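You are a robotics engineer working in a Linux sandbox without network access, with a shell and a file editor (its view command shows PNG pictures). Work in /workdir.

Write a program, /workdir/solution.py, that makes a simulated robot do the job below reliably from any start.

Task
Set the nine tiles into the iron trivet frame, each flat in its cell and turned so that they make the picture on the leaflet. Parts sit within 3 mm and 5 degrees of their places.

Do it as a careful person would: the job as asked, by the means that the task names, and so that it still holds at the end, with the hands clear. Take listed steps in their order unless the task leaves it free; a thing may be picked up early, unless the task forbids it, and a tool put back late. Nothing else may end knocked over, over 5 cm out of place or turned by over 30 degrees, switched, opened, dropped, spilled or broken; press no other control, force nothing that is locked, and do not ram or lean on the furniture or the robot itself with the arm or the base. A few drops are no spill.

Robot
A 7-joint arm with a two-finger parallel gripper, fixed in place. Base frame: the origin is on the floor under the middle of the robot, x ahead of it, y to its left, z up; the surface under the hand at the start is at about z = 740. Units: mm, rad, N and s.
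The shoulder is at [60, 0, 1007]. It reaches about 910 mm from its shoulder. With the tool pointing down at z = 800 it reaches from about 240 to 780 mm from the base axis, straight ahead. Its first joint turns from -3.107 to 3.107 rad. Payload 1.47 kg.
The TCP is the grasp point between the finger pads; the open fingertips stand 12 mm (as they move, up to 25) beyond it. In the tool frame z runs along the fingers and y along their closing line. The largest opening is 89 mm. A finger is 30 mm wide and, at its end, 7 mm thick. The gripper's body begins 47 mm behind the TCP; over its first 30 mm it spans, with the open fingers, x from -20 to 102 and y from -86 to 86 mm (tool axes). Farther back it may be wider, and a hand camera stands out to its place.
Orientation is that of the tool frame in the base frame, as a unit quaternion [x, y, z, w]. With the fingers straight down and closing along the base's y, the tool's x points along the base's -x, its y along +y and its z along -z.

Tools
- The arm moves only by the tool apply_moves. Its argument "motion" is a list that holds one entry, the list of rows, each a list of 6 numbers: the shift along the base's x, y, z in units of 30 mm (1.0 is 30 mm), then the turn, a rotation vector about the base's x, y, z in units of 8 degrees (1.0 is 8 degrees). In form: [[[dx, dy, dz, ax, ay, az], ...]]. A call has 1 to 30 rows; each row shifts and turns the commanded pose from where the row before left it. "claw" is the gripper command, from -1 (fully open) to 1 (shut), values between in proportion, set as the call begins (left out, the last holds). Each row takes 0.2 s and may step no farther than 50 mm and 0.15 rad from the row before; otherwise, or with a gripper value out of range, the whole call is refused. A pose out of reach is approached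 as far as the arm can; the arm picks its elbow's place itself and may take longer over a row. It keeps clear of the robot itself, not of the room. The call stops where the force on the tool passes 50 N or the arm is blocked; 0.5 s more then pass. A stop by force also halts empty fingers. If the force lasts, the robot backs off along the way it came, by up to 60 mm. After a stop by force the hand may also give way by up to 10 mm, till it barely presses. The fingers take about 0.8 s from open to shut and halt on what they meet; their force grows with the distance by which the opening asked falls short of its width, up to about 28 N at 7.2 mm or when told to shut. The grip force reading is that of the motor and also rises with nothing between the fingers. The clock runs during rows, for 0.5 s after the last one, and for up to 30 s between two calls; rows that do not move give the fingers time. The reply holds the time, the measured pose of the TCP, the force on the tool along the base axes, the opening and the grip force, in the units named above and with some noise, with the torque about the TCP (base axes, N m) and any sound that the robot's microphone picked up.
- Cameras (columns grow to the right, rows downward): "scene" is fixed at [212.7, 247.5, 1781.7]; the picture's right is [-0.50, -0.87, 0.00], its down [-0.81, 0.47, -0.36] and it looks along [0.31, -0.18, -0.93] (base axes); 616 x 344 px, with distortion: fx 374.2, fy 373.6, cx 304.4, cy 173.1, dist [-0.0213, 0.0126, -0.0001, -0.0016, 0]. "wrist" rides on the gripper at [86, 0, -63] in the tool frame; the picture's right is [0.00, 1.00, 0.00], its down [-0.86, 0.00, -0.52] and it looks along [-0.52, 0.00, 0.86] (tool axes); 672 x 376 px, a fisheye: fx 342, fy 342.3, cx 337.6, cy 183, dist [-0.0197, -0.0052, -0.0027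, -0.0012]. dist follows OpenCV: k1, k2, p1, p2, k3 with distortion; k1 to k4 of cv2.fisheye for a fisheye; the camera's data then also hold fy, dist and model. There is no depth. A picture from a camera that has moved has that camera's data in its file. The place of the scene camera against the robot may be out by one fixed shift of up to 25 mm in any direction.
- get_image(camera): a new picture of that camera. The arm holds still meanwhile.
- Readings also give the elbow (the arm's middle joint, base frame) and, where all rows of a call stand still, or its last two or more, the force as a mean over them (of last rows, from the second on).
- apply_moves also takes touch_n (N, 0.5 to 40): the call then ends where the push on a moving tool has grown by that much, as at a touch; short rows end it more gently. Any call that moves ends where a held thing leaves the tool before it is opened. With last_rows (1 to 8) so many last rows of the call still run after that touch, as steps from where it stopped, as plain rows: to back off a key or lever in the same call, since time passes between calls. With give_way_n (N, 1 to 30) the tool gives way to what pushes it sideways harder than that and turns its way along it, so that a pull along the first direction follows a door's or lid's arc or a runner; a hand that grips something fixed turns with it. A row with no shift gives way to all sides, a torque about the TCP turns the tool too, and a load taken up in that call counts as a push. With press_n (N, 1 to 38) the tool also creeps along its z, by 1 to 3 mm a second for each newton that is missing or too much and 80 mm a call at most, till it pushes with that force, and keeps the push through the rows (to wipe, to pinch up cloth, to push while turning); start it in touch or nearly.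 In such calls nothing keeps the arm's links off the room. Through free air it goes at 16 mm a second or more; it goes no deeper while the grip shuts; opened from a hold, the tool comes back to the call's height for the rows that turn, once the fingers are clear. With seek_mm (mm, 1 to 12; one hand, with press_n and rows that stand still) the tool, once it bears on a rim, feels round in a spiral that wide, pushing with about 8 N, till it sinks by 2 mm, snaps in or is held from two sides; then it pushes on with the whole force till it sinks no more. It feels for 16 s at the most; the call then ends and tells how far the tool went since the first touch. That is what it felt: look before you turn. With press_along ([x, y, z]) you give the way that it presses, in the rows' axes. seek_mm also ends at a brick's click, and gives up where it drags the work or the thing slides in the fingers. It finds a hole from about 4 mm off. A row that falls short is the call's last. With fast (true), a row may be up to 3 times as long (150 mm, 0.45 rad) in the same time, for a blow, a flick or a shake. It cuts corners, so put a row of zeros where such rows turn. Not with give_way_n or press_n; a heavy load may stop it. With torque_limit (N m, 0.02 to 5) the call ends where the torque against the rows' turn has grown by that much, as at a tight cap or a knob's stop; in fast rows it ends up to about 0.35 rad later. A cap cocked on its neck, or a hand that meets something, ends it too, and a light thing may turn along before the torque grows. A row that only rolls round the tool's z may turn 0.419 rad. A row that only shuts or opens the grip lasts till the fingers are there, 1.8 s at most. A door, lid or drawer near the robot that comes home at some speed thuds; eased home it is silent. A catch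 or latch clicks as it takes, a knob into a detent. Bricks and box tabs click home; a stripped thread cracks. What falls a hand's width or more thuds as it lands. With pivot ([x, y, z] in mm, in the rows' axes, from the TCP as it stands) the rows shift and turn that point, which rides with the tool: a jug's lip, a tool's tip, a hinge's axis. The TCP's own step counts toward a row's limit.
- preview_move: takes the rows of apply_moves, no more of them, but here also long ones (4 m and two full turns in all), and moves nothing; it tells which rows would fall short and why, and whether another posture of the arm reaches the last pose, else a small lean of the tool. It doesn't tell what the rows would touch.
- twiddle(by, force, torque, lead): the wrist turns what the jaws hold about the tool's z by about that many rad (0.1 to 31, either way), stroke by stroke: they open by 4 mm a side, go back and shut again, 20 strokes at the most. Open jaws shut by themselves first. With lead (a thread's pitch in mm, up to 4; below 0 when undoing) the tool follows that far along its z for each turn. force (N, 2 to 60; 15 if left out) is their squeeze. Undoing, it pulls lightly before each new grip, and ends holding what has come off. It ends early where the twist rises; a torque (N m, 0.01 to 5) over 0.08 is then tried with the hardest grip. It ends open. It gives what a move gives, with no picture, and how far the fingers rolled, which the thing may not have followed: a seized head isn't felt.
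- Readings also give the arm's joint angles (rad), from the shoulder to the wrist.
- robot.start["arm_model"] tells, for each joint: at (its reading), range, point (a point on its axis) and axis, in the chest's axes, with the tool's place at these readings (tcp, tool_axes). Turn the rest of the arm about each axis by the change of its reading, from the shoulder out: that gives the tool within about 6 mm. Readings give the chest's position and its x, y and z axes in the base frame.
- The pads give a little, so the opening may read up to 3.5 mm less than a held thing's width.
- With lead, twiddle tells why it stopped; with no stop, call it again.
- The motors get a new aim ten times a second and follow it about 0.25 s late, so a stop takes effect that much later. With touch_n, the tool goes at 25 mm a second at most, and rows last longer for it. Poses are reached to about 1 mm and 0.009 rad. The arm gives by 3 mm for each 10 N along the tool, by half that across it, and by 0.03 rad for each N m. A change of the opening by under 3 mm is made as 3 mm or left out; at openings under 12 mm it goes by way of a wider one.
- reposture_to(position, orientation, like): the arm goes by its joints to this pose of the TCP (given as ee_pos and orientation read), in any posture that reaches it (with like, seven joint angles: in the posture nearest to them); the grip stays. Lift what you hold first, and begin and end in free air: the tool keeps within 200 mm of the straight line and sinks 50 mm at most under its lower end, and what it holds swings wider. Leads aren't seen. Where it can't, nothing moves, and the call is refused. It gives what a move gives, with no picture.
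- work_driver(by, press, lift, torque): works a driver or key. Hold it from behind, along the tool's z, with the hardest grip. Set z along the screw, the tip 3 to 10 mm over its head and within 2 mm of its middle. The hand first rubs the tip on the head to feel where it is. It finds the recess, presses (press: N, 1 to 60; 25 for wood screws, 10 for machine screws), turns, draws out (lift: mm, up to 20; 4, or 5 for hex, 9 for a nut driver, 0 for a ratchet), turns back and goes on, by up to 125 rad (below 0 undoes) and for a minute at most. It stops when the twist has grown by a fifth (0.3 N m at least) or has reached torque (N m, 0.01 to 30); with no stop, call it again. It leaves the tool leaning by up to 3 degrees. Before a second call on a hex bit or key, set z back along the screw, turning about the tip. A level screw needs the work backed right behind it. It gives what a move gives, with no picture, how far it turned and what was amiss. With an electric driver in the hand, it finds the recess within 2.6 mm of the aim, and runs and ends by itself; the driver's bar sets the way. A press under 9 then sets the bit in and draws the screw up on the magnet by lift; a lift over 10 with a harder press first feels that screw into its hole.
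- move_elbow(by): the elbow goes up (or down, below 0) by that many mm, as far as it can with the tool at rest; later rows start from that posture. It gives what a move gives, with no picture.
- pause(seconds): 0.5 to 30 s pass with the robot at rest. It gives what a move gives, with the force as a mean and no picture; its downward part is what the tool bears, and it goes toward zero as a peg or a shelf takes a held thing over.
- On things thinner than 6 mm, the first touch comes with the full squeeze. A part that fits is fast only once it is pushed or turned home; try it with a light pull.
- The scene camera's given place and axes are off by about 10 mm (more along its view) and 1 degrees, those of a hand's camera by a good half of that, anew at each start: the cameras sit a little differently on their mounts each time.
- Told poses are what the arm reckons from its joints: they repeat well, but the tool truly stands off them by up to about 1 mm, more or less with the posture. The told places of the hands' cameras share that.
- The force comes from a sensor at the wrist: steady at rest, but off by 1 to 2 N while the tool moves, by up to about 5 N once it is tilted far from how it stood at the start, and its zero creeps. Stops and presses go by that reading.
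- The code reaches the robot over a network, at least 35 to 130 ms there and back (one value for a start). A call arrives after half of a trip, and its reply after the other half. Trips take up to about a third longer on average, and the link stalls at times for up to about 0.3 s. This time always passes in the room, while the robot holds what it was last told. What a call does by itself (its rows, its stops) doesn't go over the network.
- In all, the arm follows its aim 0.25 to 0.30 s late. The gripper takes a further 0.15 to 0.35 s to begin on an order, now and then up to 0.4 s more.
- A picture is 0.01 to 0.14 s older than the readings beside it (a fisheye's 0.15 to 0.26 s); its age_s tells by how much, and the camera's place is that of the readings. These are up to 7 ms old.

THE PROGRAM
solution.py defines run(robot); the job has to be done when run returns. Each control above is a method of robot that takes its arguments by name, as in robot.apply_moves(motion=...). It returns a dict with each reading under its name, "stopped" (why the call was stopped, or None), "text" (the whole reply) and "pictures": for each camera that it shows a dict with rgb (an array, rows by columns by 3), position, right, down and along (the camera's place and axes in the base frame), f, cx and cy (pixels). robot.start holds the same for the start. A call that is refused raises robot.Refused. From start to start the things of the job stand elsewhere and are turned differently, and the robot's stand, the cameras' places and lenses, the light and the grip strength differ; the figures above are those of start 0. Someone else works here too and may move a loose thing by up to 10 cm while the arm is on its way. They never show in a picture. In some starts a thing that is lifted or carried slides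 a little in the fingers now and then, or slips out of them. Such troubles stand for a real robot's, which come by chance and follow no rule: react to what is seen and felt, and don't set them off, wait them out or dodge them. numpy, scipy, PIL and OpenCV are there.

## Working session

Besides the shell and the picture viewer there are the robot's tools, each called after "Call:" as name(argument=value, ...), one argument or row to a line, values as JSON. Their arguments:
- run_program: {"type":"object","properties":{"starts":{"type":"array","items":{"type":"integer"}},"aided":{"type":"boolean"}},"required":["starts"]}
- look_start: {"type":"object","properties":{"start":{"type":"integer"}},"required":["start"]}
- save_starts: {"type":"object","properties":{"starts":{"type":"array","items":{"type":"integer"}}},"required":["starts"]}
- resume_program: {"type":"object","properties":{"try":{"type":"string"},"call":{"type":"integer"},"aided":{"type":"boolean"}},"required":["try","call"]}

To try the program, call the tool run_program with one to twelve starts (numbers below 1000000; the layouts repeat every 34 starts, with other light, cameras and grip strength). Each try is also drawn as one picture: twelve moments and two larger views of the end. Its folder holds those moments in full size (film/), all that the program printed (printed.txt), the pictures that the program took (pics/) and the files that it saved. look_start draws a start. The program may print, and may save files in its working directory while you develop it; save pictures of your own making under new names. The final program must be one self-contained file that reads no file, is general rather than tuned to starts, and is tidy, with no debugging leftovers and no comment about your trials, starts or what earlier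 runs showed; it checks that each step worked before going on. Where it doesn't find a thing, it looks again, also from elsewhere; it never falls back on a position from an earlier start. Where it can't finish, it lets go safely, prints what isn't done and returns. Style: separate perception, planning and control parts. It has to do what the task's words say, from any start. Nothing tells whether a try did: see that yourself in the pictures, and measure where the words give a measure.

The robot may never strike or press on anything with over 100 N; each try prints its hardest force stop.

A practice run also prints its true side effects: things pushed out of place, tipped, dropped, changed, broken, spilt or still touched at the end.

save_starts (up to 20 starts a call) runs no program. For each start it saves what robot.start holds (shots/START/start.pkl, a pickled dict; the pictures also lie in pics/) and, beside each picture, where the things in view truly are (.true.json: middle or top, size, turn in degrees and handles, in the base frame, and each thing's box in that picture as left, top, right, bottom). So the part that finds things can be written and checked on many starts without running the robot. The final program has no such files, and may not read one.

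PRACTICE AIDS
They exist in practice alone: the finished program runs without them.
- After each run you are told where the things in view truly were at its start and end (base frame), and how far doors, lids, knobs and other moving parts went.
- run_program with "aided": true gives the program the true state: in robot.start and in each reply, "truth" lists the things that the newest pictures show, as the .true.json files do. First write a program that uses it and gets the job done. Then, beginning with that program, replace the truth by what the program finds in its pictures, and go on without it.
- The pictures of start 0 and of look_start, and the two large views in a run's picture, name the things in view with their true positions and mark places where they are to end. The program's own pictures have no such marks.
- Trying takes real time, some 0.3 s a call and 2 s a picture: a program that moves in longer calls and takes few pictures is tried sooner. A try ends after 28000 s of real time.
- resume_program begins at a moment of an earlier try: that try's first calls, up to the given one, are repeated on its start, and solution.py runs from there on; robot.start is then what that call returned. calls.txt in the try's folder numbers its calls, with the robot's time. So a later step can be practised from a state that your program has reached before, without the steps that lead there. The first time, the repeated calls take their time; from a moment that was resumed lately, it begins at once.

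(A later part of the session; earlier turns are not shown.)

```bash
cd /workdir && cat parts/2_frame.py
```

```text
# ---- Table, frame and leaflet -----------------------------------------------

MAP_MIDDLE = (600.0, 0.0)
MAP_HALF = 640.0
MAP_STEP = 4.0
MAP_GRID = plane_grid(MAP_HALF, MAP_STEP)


def warmth(colours):
    """High on the wooden table, about nought on iron and on paper."""
    return np.log((colours[..., 0] + 6) / (colours[..., 2] + 6))


def wood_warmth(views):
    samples = [view.sample(transform(flat_pose(*MAP_MIDDLE, TABLE_Z), plane_grid(300, 20))) for view in views]
    return np.median(np.concatenate([warmth(colours)[seen] for colours, seen in samples]))


def is_bare(views, place):
    """Whether most of the views that show that place of the table show plain wood there."""
    wood, votes = wood_warmth(views), []
    for view in views:
        colours, seen = view.sample(transform(flat_pose(*place, TABLE_Z), plane_grid(55, 5)))
        if seen.mean() > 0.9:
            votes.append(np.mean(np.abs(warmth(colours)[seen] - wood) < 0.3) > 0.97)
    return 2 * sum(votes) > len(votes)


def turned_maps(views, z, yaws):
    """For each yaw a level plane at that height, and what each view shows on it."""
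    maps = [view.sample(transform(flat_pose(*MAP_MIDDLE, z), MAP_GRID)) for view in views]
    maps = [np.dstack([colours, seen.astype(np.float32)]) for colours, seen in maps]
    for yaw in yaws:
        warp = cv2.getRotationMatrix2D(((len(MAP_GRID) - 1) / 2,) * 2, np.degrees(yaw), 1.0)
        turned = [cv2.warpAffine(image, warp, MAP_GRID.shape[:2]) for image in maps]
        yield flat_pose(*MAP_MIDDLE, z, yaw), [(image[..., :3], image[..., 3] > 0.99) for image in turned]


def slid(image, distance, axis):
    """The map as seen that many mm farther along x (axis 0) or y (axis 1)."""
    return np.roll(image, -round(distance / MAP_STEP), 1 - axis)


def edge_score(maps, step_of, axis, gap, length):
    """How much of a line across `axis` shows a step, from 0 to 1, as a mean over the views."""
    total = count = 0
    for colours, seen in maps:
        both = slid(seen, -gap, axis) & slid(seen, gap, axis)
        total = total + both * np.clip(step_of(slid(colours, -gap, axis), slid(colours, gap, axis)), 0, 1)
        count = count + both
    size = round(length / MAP_STEP) | 1
    mean = (total / np.maximum(count, 1)).astype(np.float32)
    return cv2.blur(mean, (size, 3) if axis else (3, size), borderType=cv2.BORDER_CONSTANT)


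def peak(planes, scores, least):
    """The pose in the middle of the highest peak of these scored planes, or None if it is too low."""
    scores = np.array(scores)
    if scores.max() < least:
        return None
    top = np.nonzero(scores > 0.95 * scores.max())
    weights = scores[top] - 0.95 * scores.max()
    poses = [planes[index] @ flat_pose(*MAP_GRID[row, column]) for index, row, column in zip(*top)]
    best = poses[np.argmax(weights)]
    weights *= [spacing(pose, best) < 50 and mismatch(pose, best)[1] < 0.3 for pose in poses]
    print('peak %.2f' % scores.max(), file=LOG) #DEBUG
    return flat_pose(*np.average([[*pose[:3, 3], yaw_of(pose)] for pose in poses], 0, weights))


def find_frame(views):
    """The rough pose of the square that has wood on all four sides, or None."""
    planes, scores = [], []
    for plane, maps in turned_maps(views, TABLE_Z + FRAME_HEIGHT, np.radians(np.arange(-45, 45, 5))):
        sides = []
        for axis, way in itertools.product((0, 1), (-1, 1)):
            score = edge_score(maps, lambda a, b: way * (warmth(b) - warmth(a)) / 0.5, axis, 16, 2 * FRAME_HALF)
            sides.append(slid(blur(score, 2), way * FRAME_HALF, axis))
        planes.append(plane)
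        scores.append((np.mean(sides, 0) + np.min(sides, 0)) / 2)
    return peak(planes, scores, 0.3)


def find_leaflet(views, frame):
    """The line behind the frame where wood gives way to paper, which is colder and bluer, or None."""
    wood = wood_warmth(views)

    def to_paper(near, far):
        gain = np.log((far + 6) / (near + 6))
        step = np.minimum(np.minimum(warmth(near), wood) - warmth(far), gain[..., 2])
        return np.tanh(step / 0.2) * (np.abs(warmth(near) - wood) < 0.45) * (gain[..., 1] > -0.35)

    planes, scores = [], []
    for plane, maps in turned_maps(views, TABLE_Z, np.radians(np.arange(-44, 45, 1.5))):
        behind = transform(plane, MAP_GRID)[..., 0] > frame[0, 3]
        planes.append(plane)
        scores.append(behind * edge_score(maps, to_paper, 0, 4, 2 * LEAFLET_HALF_WIDTH))
    return peak(planes, scores, 0.3)


@dataclass
class Outline:
    """Rays of one view that graze the frame, each with the edge that it grazes, in the frame's axes."""
    rays: np.ndarray
    points: np.ndarray
    ways: np.ndarray
    focal_length: float

    def errors(self, frame_in_camera):
        """How far each ray misses its edge, in pixels."""
        normals = np.cross(transform(frame_in_camera, self.points), self.ways @ frame_in_camera[:3, :3].T)
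        return self.focal_length * (normals * self.rays).sum(1) / np.linalg.norm(normals, axis=1)


def step_in_profile(profile, in_sight, pixel):
    """Where a row of colours steps from iron to something warmer, and whether that is brighter.

    A pixel spans that many entries of the row. Returns None if there is no such step.
    """
    width = 2 * int(max(2.2 * pixel, 5))
    if len(profile) < width + 3:
        return None
    rise = warmth(profile[width:]) - warmth(profile[:-width])
    rise = rise * (np.convolve(in_sight, np.ones(width + 1), "valid") > width) * (warmth(profile[:-width]) < 0.5)
    start = int(np.argmax(rise * np.linalg.norm(profile[width:] - profile[:-width], axis=1)))
    if start in (0, len(rise) - 1) or rise[start - 1:start + 2].min() < 0.15:
        return None
    window = profile[start:start + width + 1]
    change = window[-1] - window[0]
    share = np.clip((window - window[0]) @ change / (change @ change), 0, 1)
    return start + width + 0.5 - share.sum(), change[1] > 0


def trace_outline(view, frame, reach, tiles=()):
    """Find the frame's outline within `reach` of where it should show, but not behind these tiles.

    Where an outer wall faces the camera, the step shows at its top (to darker) or its foot (to brighter).
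    """
    mask = view.usable.copy()
    for tile in tiles:
        view.cover(mask, tile.corners(0.5))
    stations = np.arange(SCROLL_HALF_WIDTH + 4, FRAME_HALF - 1 - reach / 2, 3.0)
    stations = np.r_[-stations, stations]
    marks, points, ways, step = [], [], [], 0.2
    for quarters in range(4):
        side = flat_pose(0, 0, 0, quarters * QUARTER)
        eye = transform(invert(frame @ side), view.pose[:3, 3])
        wall = max(0.0, (eye[0] - FRAME_HALF) * FRAME_WALL / eye[2])
        across = FRAME_HALF + np.arange(-reach - 2, reach + 2 + wall, step)
        grid = np.stack(np.broadcast_arrays(across, np.add.outer(stations, [-1, 0, 1]).reshape(-1, 1), 0), -1)
        colours, seen = view.sample(transform(frame @ side, grid), mask)
        profiles = colours.reshape(len(stations), 3, -1, 3).mean(1)
        for station, profile, in_sight in zip(stations, profiles, seen.reshape(len(stations), 3, -1).all(1)):
            pixel = view.pixel_size(transform(frame @ side, [FRAME_HALF, station, 0]))
            found = step_in_profile(profile, in_sight, pixel / step)
            if found is not None:
                index, brighter = found
                marks.append(transform(side, [across[0] + index * step, station, 0]))
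                points.append(transform(side, [FRAME_HALF, station, -FRAME_WALL if wall and brighter else 0]))
                ways.append(side[:3, 1])
    rays = transform(invert(view.pose) @ frame, np.reshape(marks, (-1, 3)))
    return Outline(rays / np.linalg.norm(rays, axis=1, keepdims=True), np.reshape(points, (-1, 3)),
                   np.reshape(ways, (-1, 3)), view.lens["f"])


def fit_robustly(errors, values, spreads):
    """The values that best explain these errors (pixels) and lie within about these spreads of nought."""
    for _ in range(2):
        scale = 0.4 + 1.5 * np.median(np.abs(np.r_[errors(values), 0]))
        values = least_squares(lambda trial: np.r_[scale * np.arcsinh(errors(trial) / scale), trial / spreads],
                               values, x_scale="jac").x
    return values


def fit_frame(view, frame, tiles):
    """The frame's pose as this view shows it, near the pose given, or None if it isn't there."""
    step = np.zeros(6)
    for reach in (5.0, 2.0):
        outline = trace_outline(view, frame @ small_pose(step), reach, tiles)

        def errors(values):
            return outline.errors(invert(view.pose) @ frame @ small_pose(values))

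        step = fit_robustly(errors, step, np.array([1.2, 1.2, 0.8, 0.003, 0.003, 0.005]))
    fitting = np.abs(errors(step)) < 0.8
    support = np.abs(outline.ways[fitting]).sum(0)[:2]
    print('  frame fit', step[:3].round(2), np.degrees(step[3:]).round(2), support, len(fitting), file=LOG) #DEBUG
    return frame @ small_pose(step) if support.min() >= 4 and fitting.sum() >= max(20, 0.6 * len(fitting)) else None


def fit_mount(views, frame, filled_cells, mount, reaches):
    """How far the camera sits off its told pose, and the frame's pose, from views of the frame.

    The third value is the share of the outline's points that fit both.
    """
    spreads = 0.3 * np.array([8, 8, 12, 0.02, 0.02, 0.02, 100, 100, 0.3, 0.002, 0.002, 1])
    level = at_height(levelled(frame), TABLE_Z + FRAME_HEIGHT)
    values = np.r_[mount[:3, 3], turn_vector(mount[:3, :3]), np.zeros(6)]
    for reach in reaches:
        for view in views:
            view.set_mount(small_pose(values[:6]))
        frame = level @ small_pose(values[6:])
        outlines = [trace_outline(view, frame, reach, seated_tiles(frame, filled_cells)) for view in views]

        def errors(trial):
            return np.concatenate([outline.errors(invert(view.told @ small_pose(trial)) @ level @ small_pose(trial[6:]))
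                                   for view, outline in zip(views, outlines)])

        values = fit_robustly(errors, values, spreads)
    left = np.abs(errors(values))
    print('mount', values[:3].round(2), np.degrees(values[3:6]).round(2), 'frame', (level @ small_pose(values[6:]))[:3, 3].round(1), np.degrees(values[9:]).round(2), [len(o.rays) for o in outlines], np.percentile(left, [50, 90]).round(2), file=LOG) #DEBUG
    return small_pose(values[:6]), level @ small_pose(values[6:]), np.sum(left < 3) / max(len(left), 50 * len(views))
```

```bash
cd /workdir && cat parts/3_planning.py parts/4_control.py
```

```text
# =============================================================================
# Planning
# =============================================================================

OPEN_WIDTH = 66.0
NUDGE_WIDTH = 20.0
GRIP_DEPTH = 4.5
LEANING_GRIP_DEPTH = 8.0
LEANS = np.radians([0, 15, 25, 35, 45, 55])
CARRY_Z = TABLE_Z + 56.0
SURVEY_Z = TABLE_Z + 390.0


@dataclass
class Scene:
    """What is known of the table: the loose tiles, the filled cells and the last views from above."""
    frame: np.ndarray
    leaflet: np.ndarray
    views: list
    loose: list = field(default_factory=list)
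    filled: set = field(default_factory=set)

    def empty_cells(self, kind=None):
        return [cell for cell in CELLS if cell not in self.filled and kind in (None, kind_for(cell))]

    def note(self, tiles):
        """Take in fresh sightings; they replace what was known at their places."""
        tiles = [tile for tile in tiles if not any(tile.lies_like(seated.kind, seated.pose, 12, 0.3)
                                                   for seated in seated_tiles(self.frame, self.filled))]
        self.loose = tiles + [old for old in self.loose if all(spacing(old.pose, new.pose) > 25 for new in tiles)]

    def low_solids(self, but=None):
        scrolls = shifted(self.frame, [0, 0, -5])
        tiles = [tile for tile in self.loose + seated_tiles(self.frame, self.filled) if tile is not but]
        return [slab(self.frame, FRAME_HALF, FRAME_HALF, FRAME_HEIGHT),
                slab(scrolls, SCROLL_REACH, SCROLL_HALF_WIDTH, FRAME_HEIGHT),
                slab(scrolls, SCROLL_HALF_WIDTH, SCROLL_REACH, FRAME_HEIGHT),
                *(slab(tile.pose, TILE_HALF, TILE_HALF, TILE_THICKNESS) for tile in tiles)]


# ---- The arm's reach and the hand's room --------------------------------------

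DOWN = np.diag([1.0, -1.0, -1.0])
JOINT_POINTS = SHOULDER + [[0, 0, 0], [0, 0, 0], [0, 0, 293], [52.5, 0, 293],
                           [-25, 0, 635.5], [-25, 0, 635.5], [-101, 0, 732.5]]
JOINT_AXES = np.eye(3)[[2, 1, 2, 1, 2, 1, 2]]
JOINT_RANGES = np.array([[-1.8, 1.8], [-1.0, 1.9], [-1, 1], [0.58, 3.05], [-1.5, 1.5], [-1.0, 2.6], [-2.85, 2.85]])
TOOL_AT_ZERO = make_pose(SHOULDER + [-101, 0, 882.3], np.diag([-1.0, -1.0, 1.0]))
LINK_RADIUS = 60.0
HAND_BODY = np.vstack([box_surface((-15, 15), (-52, 52), (-47, -15), 15),
                       box_surface((-20, 102), (-86, 86), (-77, -47), 15),
                       box_surface((-45, 105), (-70, 70), (-140, -77), 25),
                       box_surface((-50, 50), (-50, 50), (-300, -140), 25)])


def tool_rotation(yaw, lean=0.0):
    """Fingers down, the camera's side toward `yaw`; a lean tips the fingers toward that side."""
    return turn([0, 0, yaw]) @ DOWN @ turn([0, lean, 0])


def arm_chain(joints):
    """The tool's pose, and a point on each joint and its axis."""
    pose, points, axes = np.eye(4), [], []
    for angle, point, axis in zip(joints, JOINT_POINTS, JOINT_AXES):
        points.append(transform(pose, point))
        axes.append(pose[:3, :3] @ axis)
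        rotation = turn(angle * axis)
        pose = pose @ make_pose(point - rotation @ point, rotation)
    return pose @ TOOL_AT_ZERO, np.array(points), np.array(axes)


def solve_arm(tool):
    """The joint angles that reach a pose with the elbow upright and well within their ranges, or None."""
    joints = np.array([bearing_of(tool), 0.6, 0, 1.4, 0, 1.0, wrap(bearing_of(tool) - yaw_of(tool))])
    for _ in range(25):
        pose, points, axes = arm_chain(joints)
        error = np.r_[tool[:3, 3] - pose[:3, 3], 200 * turn_vector(tool[:3, :3] @ pose[:3, :3].T)]
        if np.linalg.norm(error) < 0.3:
            return joints if np.all((JOINT_RANGES[:, 0] < joints) & (joints < JOINT_RANGES[:, 1])) else None
        jacobian = np.hstack([np.cross(axes, pose[:3, 3] - points), 200 * axes]).T * [1, 1, 0, 1, 1, 1, 1]
        step = jacobian.T @ np.linalg.solve(jacobian @ jacobian.T + 9 * np.eye(6), error)
        joints = joints + step * min(1.0, 0.5 / np.abs(step).max())
        joints[3] = max(joints[3], 0.5)
    return None


def finger_points(opening):
    tip = fingertip_reach(opening)
    finger = box_surface((-FINGER_HALF_WIDTH, FINGER_HALF_WIDTH), (opening / 2, opening / 2 + FINGER_THICKNESS),
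                         (tip - 21, tip), 3.5)
    return np.vstack([finger, finger * [1, -1, 1]])


def lowest_fingertip(tool, opening):
    return transform(tool, finger_points(opening))[:, 2].min()


def room_to_leaflet(scene, tool, opening):
    """How far hand and forearm stay from the leaflet; minus infinity if the pose is out of reach."""
    joints = solve_arm(tool)
    if joints is None:
        return -np.inf, None
    leaflet, points = leaflet_solid(scene.leaflet), arm_chain(joints)[1]
    hand = transform(tool, np.vstack([finger_points(opening), HAND_BODY]))
    return min(leaflet.distance(hand), leaflet.distance(np.linspace(points[3], points[5], 12)) - LINK_RADIUS), joints


def room_below(scene, tool, opening, but=None):
    """How far the hand stays from the frame and the tiles."""
    hand = transform(tool, np.vstack([finger_points(opening), HAND_BODY]))
    return min(solid.distance(hand) for solid in scene.low_solids(but))


def strain(scene, tool, opening=OPEN_WIDTH):
    """How awkward a pose is: nought with room all round, infinite if it can't be taken."""
    room, joints = room_to_leaflet(scene, tool, opening)
    if room < 2:
        return np.inf
    return ((max(0, 35 - room) / 11) ** 2 + 3 * max(0, 0.8 - joints[3]) + max(0, abs(joints[4]) - 0.7)
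            + 2 * max(0, abs(joints[6]) - 2.2))


# ---- Grips and transfers ------------------------------------------------------

@dataclass
class Transfer:
    """Take a tile with this grip (the tool's pose in the tile's axes) to a cell, or else aside."""
    cost: float
    tile: Tile
    grip: np.ndarray
    cell: tuple = None
    quarters: int = 0


def grip_pose(quarters, lean):
    """Fingertips on two opposite edges of a tile, and no deeper than the rim of its cell allows."""
    rotation, tip = tool_rotation(quarters * QUARTER, lean), fingertip_reach(2 * TILE_HALF)
    place = -rotation @ [-FINGER_HALF_WIDTH * np.sin(2 * lean), 0, tip]
    drop = (rotation @ [-FINGER_HALF_WIDTH, 0, tip])[2]
    return make_pose([*place[:2], -drop - (LEANING_GRIP_DEPTH if lean else GRIP_DEPTH)], rotation)


def carried(tile_pose, grip):
    """The tool's pose that holds a tile well above that place."""
    return shifted(tile_pose @ grip, [0, 0, max(CARRY_Z - tile_pose[2, 3], 25)])


def grip_cost(scene, tile, grip):
    tool = tile.pose @ grip
    below = min(room_below(scene, tool, OPEN_WIDTH, tile), room_below(scene, tool, 2 * TILE_HALF, tile))
    if below < -3 or lowest_fingertip(tool, 2 * TILE_HALF) < TABLE_Z:
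        return np.inf
    cost = (max(0, 6 - below) / 3) ** 2 + strain(scene, tool)
    return cost + strain(scene, carried(tile.pose, grip)) if cost < np.inf else cost


def seating_cost(scene, seat, grip):
    """A finger that comes down on a neighbour makes the tile fall the last few mm, which costs more."""
    tool = seat @ grip
    cost = strain(scene, tool, 2 * TILE_HALF) + 2 * (room_below(scene, tool, 2 * TILE_HALF) < -1)
    return cost + strain(scene, carried(seat, grip), 2 * TILE_HALF) if cost < np.inf else cost


def transfers(scene, tile, lean):
    """The ways to take a tile at that lean straight to a cell, and to take it just to lay it aside."""
    strays = [other for other in scene.loose if other is not tile and over_frame(other.pose[:3, 3], scene.frame, 30)]
    cells = [cell for cell in scene.empty_cells(tile.kind)
             if all(spacing(seat_pose(scene.frame, cell), stray.pose) > 75 for stray in strays)]
    for grip in (grip_pose(quarters, lean) for quarters in range(4)):
        cost = grip_cost(scene, tile, grip) + 4 * lean
        if cost == np.inf:
            continue
        yield Transfer(cost + 8 + (20 if is_handy(scene, tile) else 0), tile, grip)
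        for cell, quarters in itertools.product(cells, range(4 if tile.kind == "sunflower" else 1)):
            seat = seat_pose(scene.frame, cell) @ flat_pose(0, 0, 0, quarters * QUARTER)
            way = spacing(tile.pose, seat) / 300 + abs(wrap(yaw_of(seat) - yaw_of(tile.pose))) / 6
            yield Transfer(cost + way + seating_cost(scene, seat, grip) + (30 if lean else 0),
                           tile, grip, cell, quarters)


def is_handy(scene, tile):
    """Whether a tile can be taken upright from at least three sides, so that moving it gains little."""
    return sum(grip_cost(scene, tile, grip_pose(quarters, 0)) < 1 for quarters in range(4)) >= 3


def plan_transfer(scene):
    """The best next transfer: tiles astray on the frame come first, then the leaflet's order. Or None."""
    kind = next(kind for kind in KINDS if scene.empty_cells(kind))
    strays = [tile for tile in scene.loose if over_frame(tile.pose[:3, 3], scene.frame, 20)]
    for tiles in (strays, [tile for tile in scene.loose if tile.kind == kind]):
        best = Transfer(np.inf, None, None)
        for lean, tile in itertools.product(LEANS, tiles):
            if best.cost > 8 + 4 * lean or not lean:
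                best = min([best, *transfers(scene, tile, lean)], key=lambda transfer: transfer.cost)
        if best.cost < np.inf:
            return best
    return None


def plan_lay_down(scene, grip, near):
    """A bare place on the table near a pose, where a held tile can be taken again from any side. Or None."""
    lean = tilt_of(grip)
    places = [(SHOULDER[:2] + radius * np.array([np.cos(bearing), np.sin(bearing)]), bearing)
              for radius in np.arange(380, 681, 30) for bearing in np.radians(np.arange(-48, 49, 3))]
    wanted = SHOULDER[:2] + (near[:2, 3] - SHOULDER[:2]) * (1 + lean)
    for place, bearing in sorted(places, key=lambda entry: np.linalg.norm(entry[0] - wanted)):
        pose = flat_pose(*place, TABLE_Z + TILE_THICKNESS, bearing - yaw_of(grip))
        middle = pose[None, :3, 3]
        if (min(solid.distance(middle) for solid in scene.low_solids()) > 60
                and leaflet_solid(scene.leaflet).distance(middle) > 110
                and strain(scene, pose @ grip) < 1 and is_bare(scene.views, place)):
            return pose
    return None


def plan_nudge(scene, tile, seat):
    """The tool's pose that sets both fingertips on a tile's face, or None."""
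    reach = fingertip_reach(NUDGE_WIDTH)
    poses = [make_pose(tile.pose[:3, 3] + [0, 0, reach], tool_rotation(yaw_of(seat) + quarters * QUARTER))
             for quarters in range(4)]
    best = min(poses, key=lambda pose: strain(scene, pose) + abs(wrap(yaw_of(pose) - bearing_of(pose))) / 10)
    return best if strain(scene, best) < np.inf else None


# ---- Viewpoints and paths -----------------------------------------------------

def survey_poses(attempt):
    """Poses high above everything that show the whole table; each attempt looks from other places."""
    radius, offset = [(450, 0), (520, 14), (400, -14)][attempt % 3]
    stops = [(-34, 0, 30), (-26, 80, 50), (0, 80, 50), (0, 0, 30), (34, 0, 30), (26, 80, 50)]
    poses = []
    for bearing, farther, lean in stops:
        bearing = np.radians(bearing + offset)
        place = SHOULDER[:2] + (radius + farther) * np.array([np.cos(bearing), np.sin(bearing)])
        poses.append(make_pose([*place, SURVEY_Z], tool_rotation(bearing, np.radians(lean))))
    return poses


def drawn_back(pose, distance):
    """The pose moved that far toward the robot, but not too near to it."""
    return shifted(pose, [-np.clip(pose[0, 3] - 340, 0, distance), 0, 0])


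def viewpoint(scene, wanted):
    """The wanted pose, drawn back as far as it takes to have room, or None."""
    poses = (drawn_back(wanted, distance) for distance in (0, 20, 40, 70, 100, 150))
    return next((pose for pose in poses if strain(scene, pose, FULL_OPENING) < 2), None)


def frame_viewpoints(scene, spins_and_heights):
    """Poses over the frame's middle; each is given by the hand's turn in quarters and a height over the rim."""
    poses = [viewpoint(scene, scene.frame @ make_pose([0, 0, height], tool_rotation(quarters * QUARTER)))
             for quarters, height in spins_and_heights]
    return [pose for pose in poses if pose is not None]


def blend(start, goal, step, angle_step=0.12):
    """Poses in a straight line to the goal; the hand turns the way that its last joint allows."""
    def numbers(pose):
        swing = turn_vector(tool_rotation(yaw_of(pose)).T @ pose[:3, :3])
        return np.r_[pose[:3, 3], bearing_of(pose) + wrap(yaw_of(pose) - bearing_of(pose)), swing]

    first, last = numbers(start), numbers(goal)
    count = int(np.ceil(max(np.linalg.norm((last - first)[:3]) / step,
                            (abs(last[3] - first[3]) + np.linalg.norm((last - first)[4:])) / angle_step, 1)))
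    return [make_pose(row[:3], tool_rotation(row[3]) @ turn(row[4:])) for row in np.linspace(first, last, count + 1)[1:]]


def plan_path(scene, start, goal, opening, step, keep_lean):
    """Poses from start to goal that stay in reach and clear of the leaflet, or None."""
    def via(pose, distance):
        pose = drawn_back(pose, distance)
        return pose if keep_lean or not distance else make_pose(pose[:3, 3], tool_rotation(yaw_of(pose)))

    enough = min([25] + [room_to_leaflet(scene, pose, opening)[0] - 1 for pose in (start, goal)])
    best, best_room = None, 0.0
    for out, back in sorted(itertools.product((0, 60, 120, 200), repeat=2), key=sum):
        corners = [start, via(start, out), via(goal, back), goal]
        path = [pose for a, b in zip(corners, corners[1:]) if not np.allclose(a, b)
                for pose in blend(a, b, step)] or [goal]
        room = np.inf
        for pose in path[::-2]:
            room = min(room, room_to_leaflet(scene, pose, opening)[0])
            if room <= best_room:
                break
        if room > best_room:
            best, best_room = path, room
        if best_room >= max(enough, 2):
            break
    return best


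# =============================================================================
# Control
# =============================================================================

ROW_MM = 30.0
ROW_RAD = np.radians(8.0)
MOST_ROWS = 30
SETTLING_ROWS = 3
TOUCH_N = 3.0


class Trouble(Exception):
    """A step did not work out; the job takes stock and goes on."""


class Arm:
    """The robot's controls in terms of poses. `aim` is the pose that was last commanded."""

    def __init__(self, robot):
        self.robot = robot
        self.read(robot.start)
        self.aim = self.pose

    def read(self, reply):
        self.pose = make_pose(reply["ee_pos"], Rotation.from_quat(reply["orientation"]).as_matrix())
        self.opening, self.joints = reply["opening"], np.array(reply["joint angles"])
        self.stopped = reply["stopped"]
        self.last = reply #DEBUG

    def holds_tile(self):
        return abs(self.opening - 2 * TILE_HALF) < 4.5

    def picture(self):
        return self.robot.get_image(camera="wrist")["pictures"]["wrist"]

    def send(self, poses, opening=None, **options):
        """Step through these poses, as far as the arm gets before it is stopped."""
        floor = TABLE_Z - (6.0 if options else 0.0)
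        if min(lowest_fingertip(pose, self.opening) for pose in poses) < min(floor, lowest_fingertip(self.aim, self.opening)):
            raise Trouble("a move would have run into the table")
        if opening is not None:
            options["claw"] = float(np.clip(1 - 2 * opening / FULL_OPENING, -1, 1))
        for first in range(0, len(poses), MOST_ROWS):
            part = poses[first:first + MOST_ROWS]
            rows = [np.r_[(b[:3, 3] - a[:3, 3]) / ROW_MM, turn_vector(b[:3, :3] @ a[:3, :3].T) / ROW_RAD].tolist()
                    for a, b in zip([self.aim] + part, part)]
            self.read(self.robot.apply_moves(motion=[rows], **options))
            print('   move', len(rows), options, 'to', brief(part[-1]), 'err', (self.pose[:3, 3] - part[-1][:3, 3]).round(1), np.degrees(turn_vector(self.pose[:3, :3] @ part[-1][:3, :3].T)).round(1), 'q', self.joints.round(2), 'o', self.opening, 'F', self.last['ft_force'], 't', self.last['t'], self.stopped or '', file=LOG) #DEBUG
            self.track(part[-1])
            if self.stopped:
                return

    def track(self, wanted):
        """Keep the aim in step with the robot's own, which moves to where the tool is when a call ends early."""
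        off, turned = mismatch(self.pose, wanted)
        if "press" in str(self.stopped) or off > 3 or turned > 0.03:
            self.stopped = self.stopped or "the arm fell short"
        if not self.stopped:
            self.aim = shifted(wanted, 0.25 * (self.pose[:3, 3] - wanted[:3, 3]))
        elif spacing(self.pose, wanted) < 2 and turned < 0.02:
            self.aim = at_height(wanted, self.pose[2, 3])
        else:
            self.aim = self.pose

    def move(self, poses, opening=None, settle=False):
        """Go through free air; with `settle` the arm is at rest for a picture afterward."""
        self.send(poses + poses[-1:] * (SETTLING_ROWS if settle else 0), opening)
        if self.stopped:
            raise Trouble(self.stopped)

    def rise_to(self, z, settle=False):
        self.move(blend(self.aim, at_height(self.aim, z), 12), settle=settle)

    def feel_down(self, goal, before, beyond):
        """Go over the goal and down till a touch, slowly from `before` above it to `beyond` below it.

        Returns how far above the goal the tool has come to rest.
        """
        above, slow = at_height(goal, self.aim[2, 3]), shifted(goal, [0, 0, before])
        self.send(blend(self.aim, above, 5, 0.04) + blend(above, slow, 10)
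                  + blend(slow, shifted(goal, [0, 0, -beyond]), 1.0), touch_n=TOUCH_N)
        return self.pose[2, 3] - goal[2, 3]

    def set_fingers(self, opening):
        self.send([self.aim] * 2, opening)

    def reposture(self, pose):
        """Go by the joints to a pose high above the table, and end with the elbow upright."""
        self.read(self.robot.reposture_to(position=pose[:3, 3].tolist(), like=solve_arm(pose).tolist(),
                                          orientation=Rotation.from_matrix(pose[:3, :3]).as_quat().tolist()))
        print('   reposture', brief(self.pose), self.joints, self.stopped, file=LOG) #DEBUG
        self.track(pose)
```

```bash
cd /workdir && cat parts/5_job.py; cat dev/build.py dev/load.py dev/lg.sh dev/sheet.py; ls runs dev
```

```text
# =============================================================================
# The job
# =============================================================================

MOST_STEPS = 60
MOST_SURVEYS = 9
MOST_NUDGES = 3
RELEASE_WIDTH = 59.0
WIDE_LOOK = 110.0


class GiveUp(Exception):
    """The job can't be finished."""


class Job:
    def __init__(self, arm):
        self.arm = arm
        self.mount = np.eye(4)
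        self.scene = None
        self.held = None
        self.frame_in_doubt = True
        self.surveys = 0
        self.nudges = Counter()
        self.shots = [] #DEBUG

    def work(self):
        for _ in range(MOST_STEPS):
            try:
                if self.frame_in_doubt:
                    self.survey()
                elif self.scene.empty_cells():
                    self.step()
                elif self.check_all():
                    return
            except (Trouble, self.arm.robot.Refused) as trouble:
                print("Trouble:", trouble)
                print("TROUBLE", trouble, file=LOG) #DEBUG
                self.recover()
        raise GiveUp("too many steps went wrong")

    def step(self):
        """Bring one tile nearer to its place."""
        scene = self.scene
        for tile, cell in itertools.product(scene.loose, scene.empty_cells()):
            if self.nudges[cell] < MOST_NUDGES and tile.lies_like(kind_for(cell), seat_pose(scene.frame, cell), 13, 0.35):
                return self.nudge(tile, cell)
        if abs(self.arm.joints[2]) > 1.1:
            self.go_aloft(survey_poses(0)[3])
        transfer = plan_transfer(scene)
        if transfer is None:
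            return self.survey()
        print('PLAN', transfer.tile.kind, brief(transfer.tile.pose), 'grip', brief(transfer.grip), transfer.cell, 'cost %.1f' % transfer.cost, file=LOG) #DEBUG
        if self.pick(transfer.tile, transfer.grip):
            self.lay_down() if transfer.cell is None else self.seat(transfer.cell, transfer.quarters)

    # ---- Getting about and looking --------------------------------------------

    def travel(self, goal, opening=None, settle=True):
        holding = self.held is not None
        path = None if goal is None else plan_path(self.scene, self.arm.aim, goal, opening or self.arm.opening,
                                                   25 if holding else 35, holding)
        if path is None:
            raise Trouble("there is no clear way")
        self.arm.move(path, opening, settle)

    def go_aloft(self, pose):
        """Leave the table for a pose above everything on it, and set the elbow upright."""
        start = self.arm.aim
        if self.scene is None:
            self.arm.send(blend(start, at_height(start, max(start[2, 3], SURVEY_Z)), 35), FULL_OPENING)
        else:
            self.travel(pose, FULL_OPENING, settle=False)
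        self.arm.reposture(pose)

    def look(self):
        picture = self.arm.picture()
        self.shots.append(dict(pic=dict(picture), read={k: v for k, v in self.arm.last.items() if k not in ('pictures', 'arm_model')}, mount=self.mount)) #DEBUG
        print('  picture', len(self.shots) - 1, file=LOG) #DEBUG
        return View(picture, self.arm.pose, self.arm.opening, self.mount)

    def look_round(self, middle, half):
        """Take a picture and note the tiles in a square round that point."""
        tiles = find_tiles(self.look(), middle, half, self.scene.frame, self.scene.leaflet, free=True)
        print('  seen', [(tile.kind, brief(tile.pose), round(tile.score, 2)) for tile in tiles], file=LOG) #DEBUG
        tiles = [steadied(tile) for tile in tiles]
        self.scene.note(tiles)
        return [tile for tile in tiles if tile in self.scene.loose]

    def survey(self):
        """Find the frame, the leaflet and the loose tiles from high above."""
        if self.surveys == MOST_SURVEYS:
            raise GiveUp("what is needed can't be found or reached")
        poses, views = survey_poses(self.surveys), []
        self.surveys += 1
        self.go_aloft(poses[0])
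        for pose in poses:
            self.arm.move(blend(self.arm.aim, pose, 40), settle=True)
            views.append(self.look())
        frame = find_frame(views)
        if frame is None:
            raise Trouble("the frame isn't in sight")
        if self.frame_in_doubt or spacing(frame, self.scene.frame) > 8:
            self.calibrate(views, frame)
        for view in views:
            view.set_mount(self.mount)
        scene = self.scene
        leaflet = find_leaflet(views, scene.frame)
        scene.leaflet = scene.leaflet if leaflet is None else leaflet
        scene.views, scene.loose = views, []
        middle = [*MAP_MIDDLE, TABLE_Z + TILE_THICKNESS]
        scene.note(distinct([tile for view in views for tile in find_tiles(view, middle, 600, scene.frame, scene.leaflet)]))
        print('SURVEY frame', brief(scene.frame), 'leaflet', brief(scene.leaflet), [(tile.kind, brief(tile.pose), round(tile.score, 2)) for tile in scene.loose], file=LOG) #DEBUG

    def calibrate(self, views, frame):
        """Learn from the frame's outline how the camera sits on the hand and just where the frame stands."""
        self.frame_in_doubt = True
        filled = self.scene.filled if self.scene else set()
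        mount, frame, _ = fit_mount(views, frame, filled, self.mount, (20, 10, 6))
        leaflet = find_leaflet(views, frame)
        if leaflet is None:
            raise Trouble("the leaflet isn't in sight")
        self.scene = Scene(frame, leaflet, views, filled=filled)
        close_views = []
        for pose in frame_viewpoints(self.scene, [(1, 120), (1, 60), (0, 100), (-1, 60), (-1, 120)]):
            self.travel(pose)
            close_views.append(self.look())
        if len(close_views) < 3:
            raise Trouble("the frame is out of reach")
        mount, frame, share = fit_mount(close_views, frame, filled, mount, (20, 10, 5, 3))
        if share < 0.8:
            raise Trouble("the views of the frame don't agree")
        self.mount, self.scene.frame, self.frame_in_doubt = mount, frame, False

    # ---- Moving a tile --------------------------------------------------------

    def look_closely(self, tile, grip):
        """The tile as it shows from just above; None if it is gone, and then what lies near is noted."""
        near = carried(tile.pose, grip)
        for pose, half in ((near, 70), (viewpoint(self.scene, shifted(near, [0, 0, WIDE_LOOK])), 170)):
            if pose is not None:
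                self.travel(pose, OPEN_WIDTH)
                for seen in self.look_round(tile.pose[:3, 3], half):
                    if seen.lies_like(tile.kind, tile.pose, 25, 0.5):
                        seen.pose = seen.pose_like(tile.pose)
                        return seen
        self.scene.loose = [other for other in self.scene.loose if other is not tile]
        return None

    def pick(self, tile, grip):
        """Take a tile by its edges and lift it. False if it doesn't lie as planned."""
        arm = self.arm
        tile = self.look_closely(tile, grip)
        if tile is None or grip_cost(self.scene, tile, grip) == np.inf:
            return False
        tool, above = tile.pose @ grip, carried(tile.pose, grip)
        if mismatch(arm.aim, above)[0] > 6 or mismatch(arm.aim, above)[1] > 0.1:
            self.travel(above, settle=False)
        if abs(tile.pose[2, 3] - TABLE_Z - TILE_THICKNESS) < 0.01:
            on_table = shifted(tool, [0, 0, TABLE_Z - lowest_fingertip(tool, OPEN_WIDTH)])
            height = arm.feel_down(on_table, 4, 4)
            print('  table at %.1f' % height, file=LOG) #DEBUG
            if abs(height) > 3.5:
                raise Trouble("the fingers didn't meet the table where they should")
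            arm.move(blend(arm.aim, shifted(tool, [0, 0, height]), 5))
        elif arm.feel_down(tool, 6, 0) > 3:
            raise Trouble("the fingers met something on the way to a tile")
        arm.set_fingers(0)
        self.scene.loose.remove(tile)
        if not arm.holds_tile():
            raise Trouble("the fingers missed the tile")
        self.held = Tile(tile.kind, invert(grip))
        arm.rise_to(above[2, 3])
        self.check_hold()
        return True

    def check_hold(self):
        if not self.arm.holds_tile():
            raise Trouble("the tile has slipped out")

    def look_at_held(self):
        """Measure how the tile lies in the hand; returns the view from the present pose."""
        start = self.arm.aim
        aside = drawn_back(start, 60) @ make_pose([0, 0, 0], turn([0, 0, np.copysign(0.6, -self.arm.joints[6])]))
        for pose in (None, aside):
            if pose is not None:
                self.travel(pose)
            self.check_hold()
            view = self.look()
            tile = find_held_tile(view, self.held.kind, self.arm.pose @ self.held.pose)
            if tile is not None:
                self.held = Tile(tile.kind, invert(self.arm.pose) @ tile.pose)
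                if pose is None:
                    return view
                self.travel(start)
                return self.look()
        raise Trouble("the tile in the hand can't be made out")

    def seat(self, cell, quarters):
        """Carry the held tile over its cell, line it up by sight, lower it and let go."""
        arm, scene = self.arm, self.scene
        turned = flat_pose(0, 0, 0, quarters * QUARTER)
        seat = levelled(seat_pose(scene.frame, cell)) @ turned
        for _ in range(4):
            self.travel(carried(seat, invert(self.held.pose)))
            view = self.look_at_held()
            in_sight = [Tile(self.held.kind, arm.pose @ self.held.pose)] + seated_tiles(scene.frame, scene.filled)
            frame = fit_frame(view, scene.frame, in_sight)
            if frame is None:
                self.frame_in_doubt = True
                raise Trouble("the frame isn't where it was")
            seat = levelled(seat_pose(frame, cell)) @ turned
            goal = seat @ invert(self.held.pose)
            if spacing(goal, arm.pose) > 6 or mismatch(goal, arm.pose)[1] > 0.07:
                continue
            height = arm.feel_down(goal, 8, 2)
            print('  down at %.1f' % height, file=LOG) #DEBUG
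            if height < 8 or not arm.holds_tile():
                self.let_go()
                return self.check_cell(cell)
            arm.rise_to(carried(seat, invert(self.held.pose))[2, 3])
        raise Trouble("the tile can't be lined up with its cell")

    def lay_down(self):
        """Set the held tile on a bare part of the table."""
        kind, grip = self.held.kind, invert(self.held.pose)
        place = plan_lay_down(self.scene, grip, self.arm.pose)
        if place is None:
            raise Trouble("there is no bare place for the tile")
        self.travel(carried(place, grip), settle=False)
        self.arm.feel_down(place @ grip, 12, 4)
        self.check_hold()
        self.let_go()
        self.scene.note([Tile(kind, place)])

    def let_go(self):
        self.arm.set_fingers(RELEASE_WIDTH)
        self.held = None
        self.arm.rise_to(self.arm.aim[2, 3] + 45, settle=True)

    def nudge(self, tile, cell):
        """Slide a tile that rests on the walls of its cell home, under the fingertips."""
        arm, seat = self.arm, levelled(seat_pose(self.scene.frame, cell))
        self.nudges[cell] += 1
        start = plan_nudge(self.scene, tile, seat)
        print('NUDGE', cell, brief(invert(seat) @ tile.pose), file=LOG) #DEBUG
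        self.travel(start if start is None else shifted(start, [0, 0, 35]), NUDGE_WIDTH, settle=False)
        arm.feel_down(start, 8, 6)
        start = arm.aim
        home = at_height(seat @ invert(levelled(tile.pose_like(seat))) @ start, start[2, 3])
        circle = [shifted(home, [*(1.5 * way), 0]) for way in compass(8)]
        arm.send(blend(start, home, 1.5, 0.03) + circle + [home] * 2, press_n=5.0)
        arm.aim = arm.pose
        arm.move(blend(arm.aim, shifted(arm.aim, [0, 0, 15]), 8))
        arm.move(blend(arm.aim, shifted(arm.aim, [0, 0, 25]), 12), OPEN_WIDTH, settle=True)
        self.scene.loose.remove(tile)
        self.check_cell(cell)

    # ---- Checking and recovering ----------------------------------------------

    def check_cells(self, cells):
        """Look at these cells from the present pose; returns those in which no tile could be made out."""
        scene, view = self.scene, self.look()
        frame = fit_frame(view, scene.frame, seated_tiles(scene.frame, scene.filled | set(cells)))
        if frame is None:
            return list(cells)
        unseen = []
        for cell in cells:
            seat = seat_pose(frame, cell)
            tile = fit_tile(view, kind_for(cell), seat, True, (3.0, 2.0, 1.0, 0.4))
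            print('  CHECK', cell, '%.2f' % tile.score, brief(invert(seat) @ tile.pose), is_seated(tile, seat), file=LOG) #DEBUG
            if tile.score < SURE_SCORE:
                unseen.append(cell)
            elif is_seated(tile, seat):
                scene.filled.add(cell)
                scene.loose = [other for other in scene.loose if spacing(other.pose, seat) > 20]
            else:
                scene.filled.discard(cell)
                scene.note([Tile(tile.kind, scene.frame @ invert(frame) @ tile.pose, tile.score)])
        return unseen

    def check_cell(self, cell):
        """See whether a tile that was just let go lies in its cell, and if not, where it is."""
        if self.check_cells([cell]):
            self.travel(viewpoint(self.scene, shifted(self.arm.aim, [0, 0, 60])), FULL_OPENING)
            if self.check_cells([cell]):
                self.look_round(seat_pose(self.scene.frame, cell)[:3, 3], 170)

    def check_all(self):
        """Look over the finished picture; each tile has to be seen to lie right."""
        doubtful = set(CELLS)
        for pose in frame_viewpoints(self.scene, [(1, 105), (-1, 105), (0, 105), (1, 70), (-1, 70)]):
            self.travel(pose, FULL_OPENING)
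            unseen = self.check_cells(sorted(doubtful))
            doubtful = set(unseen) | (doubtful - self.scene.filled)
            if not doubtful:
                return True
        self.scene.filled -= doubtful
        return False

    def recover(self):
        """Come clear of the table, lay down what is still held and see where things lie now."""
        arm = self.arm
        if self.scene is None:
            return
        try:
            if self.held is not None and arm.holds_tile():
                arm.rise_to(max(arm.aim[2, 3], carried(arm.aim @ self.held.pose, invert(self.held.pose))[2, 3] - 25))
                return self.lay_down()
            self.held = None
            arm.set_fingers(OPEN_WIDTH)
            below = [*arm.pose[:2, 3], TABLE_Z + TILE_THICKNESS]
            arm.rise_to(max(arm.aim[2, 3], CARRY_Z + 20))
            if not self.frame_in_doubt:
                self.travel(viewpoint(self.scene, at_height(arm.aim, CARRY_Z + WIDE_LOOK)), OPEN_WIDTH)
                self.look_round(below, 170)
        except (Trouble, arm.robot.Refused) as trouble:
            print("Trouble:", trouble)
            print("TROUBLE in recover", trouble, file=LOG) #DEBUG
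            self.put_down_here()

    def put_down_here(self):
        """Lower what is held till it rests on whatever lies below, and let go."""
        if self.held is not None and self.arm.holds_tile():
            tile = self.arm.aim @ self.held.pose
            self.arm.feel_down(shifted(self.arm.aim, [0, 0, TABLE_Z + TILE_THICKNESS - tile[2, 3]]), 30, 0)
            self.let_go()
        self.held = None

    def finish(self):
        """Take the hand clear of the work and tell what is left to do."""
        try:
            self.put_down_here()
            if self.scene is not None:
                self.travel(survey_poses(0)[3], FULL_OPENING, settle=False)
        except (Trouble, self.arm.robot.Refused) as trouble:
            print("The hand could not go all the way back:", trouble)
        empty = self.scene.empty_cells() if self.scene else CELLS
        if empty:
            print("Not done:", ", ".join(f"{kind_for(cell)} tile in cell {cell}" for cell in empty))
        else:
            print("All nine tiles lie in their cells.")


def run(robot):
    job = Job(Arm(robot))
    try:
        job.work()
    except GiveUp as reason:
        print("Giving up:", reason)
    except Exception: traceback.print_exc(file=LOG); print('CRASH', traceback.format_exc()[-600:]) #DEBUG
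    job.finish()
    pickle.dump(job.shots, open('log.pkl', 'wb')) #DEBUG
import glob,sys
src=''.join(open(f).read() for f in sorted(glob.glob('/workdir/parts/[0-9]_*.py')))
if len(sys.argv)>1 and sys.argv[1]=='final':
    src=''.join(l for l in src.splitlines(True) if not l.rstrip().endswith('#DEBUG'))
elif len(sys.argv)>1:
    src+='\n\n'+open(sys.argv[1]).read()
compile(src,'s','exec')
open('/workdir/solution.py','w').write(src);print(len(src.splitlines()),'lines')
import pickle,glob,sys,time
src=''.join(open(f).read() for f in sorted(glob.glob('/workdir/parts/[0-9]_*.py')))
LOG=sys.stdout
exec(compile(src,'parts','exec'))
np.set_printoptions(precision=2,suppress=True,linewidth=170)
def mkview(e,mount=np.eye(4)):
    r=e['read']
    return View(e['pic'],make_pose(r['ee_pos'],Rotation.from_quat(r['orientation']).as_matrix()),r['opening'],mount)
def log(run): return pickle.load(open(f'/workdir/runs/{run}/log.pkl','rb'))
#!/bin/bash
# lg.sh run pattern before after
grep -n "" runs/$1/log.txt | sed "s/stopped in row \([0-9]*\): the force on the tool changed.*/TOUCH row \1/; s/; the commanded pose is now.*//; s/{'claw': \(-\?[0-9]\.[0-9]\{1,2\}\)[0-9]*}/claw \1/" | grep -m${5:-1} -B$3 -A$4 -- "$2" | cut -c1-${W:-210}
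import sys,pickle,numpy as np,cv2
L=pickle.load(open(sys.argv[1]+'/log.pkl','rb'))
idx=[int(x) for x in sys.argv[2].split(',')]; nc=int(sys.argv[3]); sc=float(sys.argv[4]) if len(sys.argv)>4 else 1
ims=[]
for i in idx:
    im=np.zeros((376,672,3),np.uint8); r=L[i]['pic']['rgb'][...,::-1]; im[:r.shape[0],:r.shape[1]]=r
    im=cv2.resize(im,None,fx=sc,fy=sc,interpolation=cv2.INTER_CUBIC)
    cv2.putText(im,str(i),(5,20),0,.7,(0,255,255),2); ims.append(im)
while len(ims)%nc: ims.append(ims[0]*0)
cv2.imwrite('/workdir/dev/a.png',np.vstack([np.hstack(ims[i:i+nc]) for i in range(0,len(ims),nc)]))
dev:
a.png
avg.pkl
build.py
explib.py
explore7.py
kin0.py
lg.sh
load.py
mont.py
mounts.pkl
mounts.py
rect.py
scene0.png
scene1.png
scene2.png
sheet.py
stat.py
stat2.py
t1.py
t10.py
t11.py
t12.py
t2.py
t3.py
t4.py
t5.py
t6.py
t7.py
t8.py
t9.py
wrist0.png
wrist1.png
wrist2.png

runs:
002_start1
004_start0
005_start0
006_start0
007_start0
007_start12
007_start18
007_start23
007_start26
007_start30
007_start5
007_start7
008_start0
009_start1
009_start2
009_start3
009_start4
009_start5
009_start6
```

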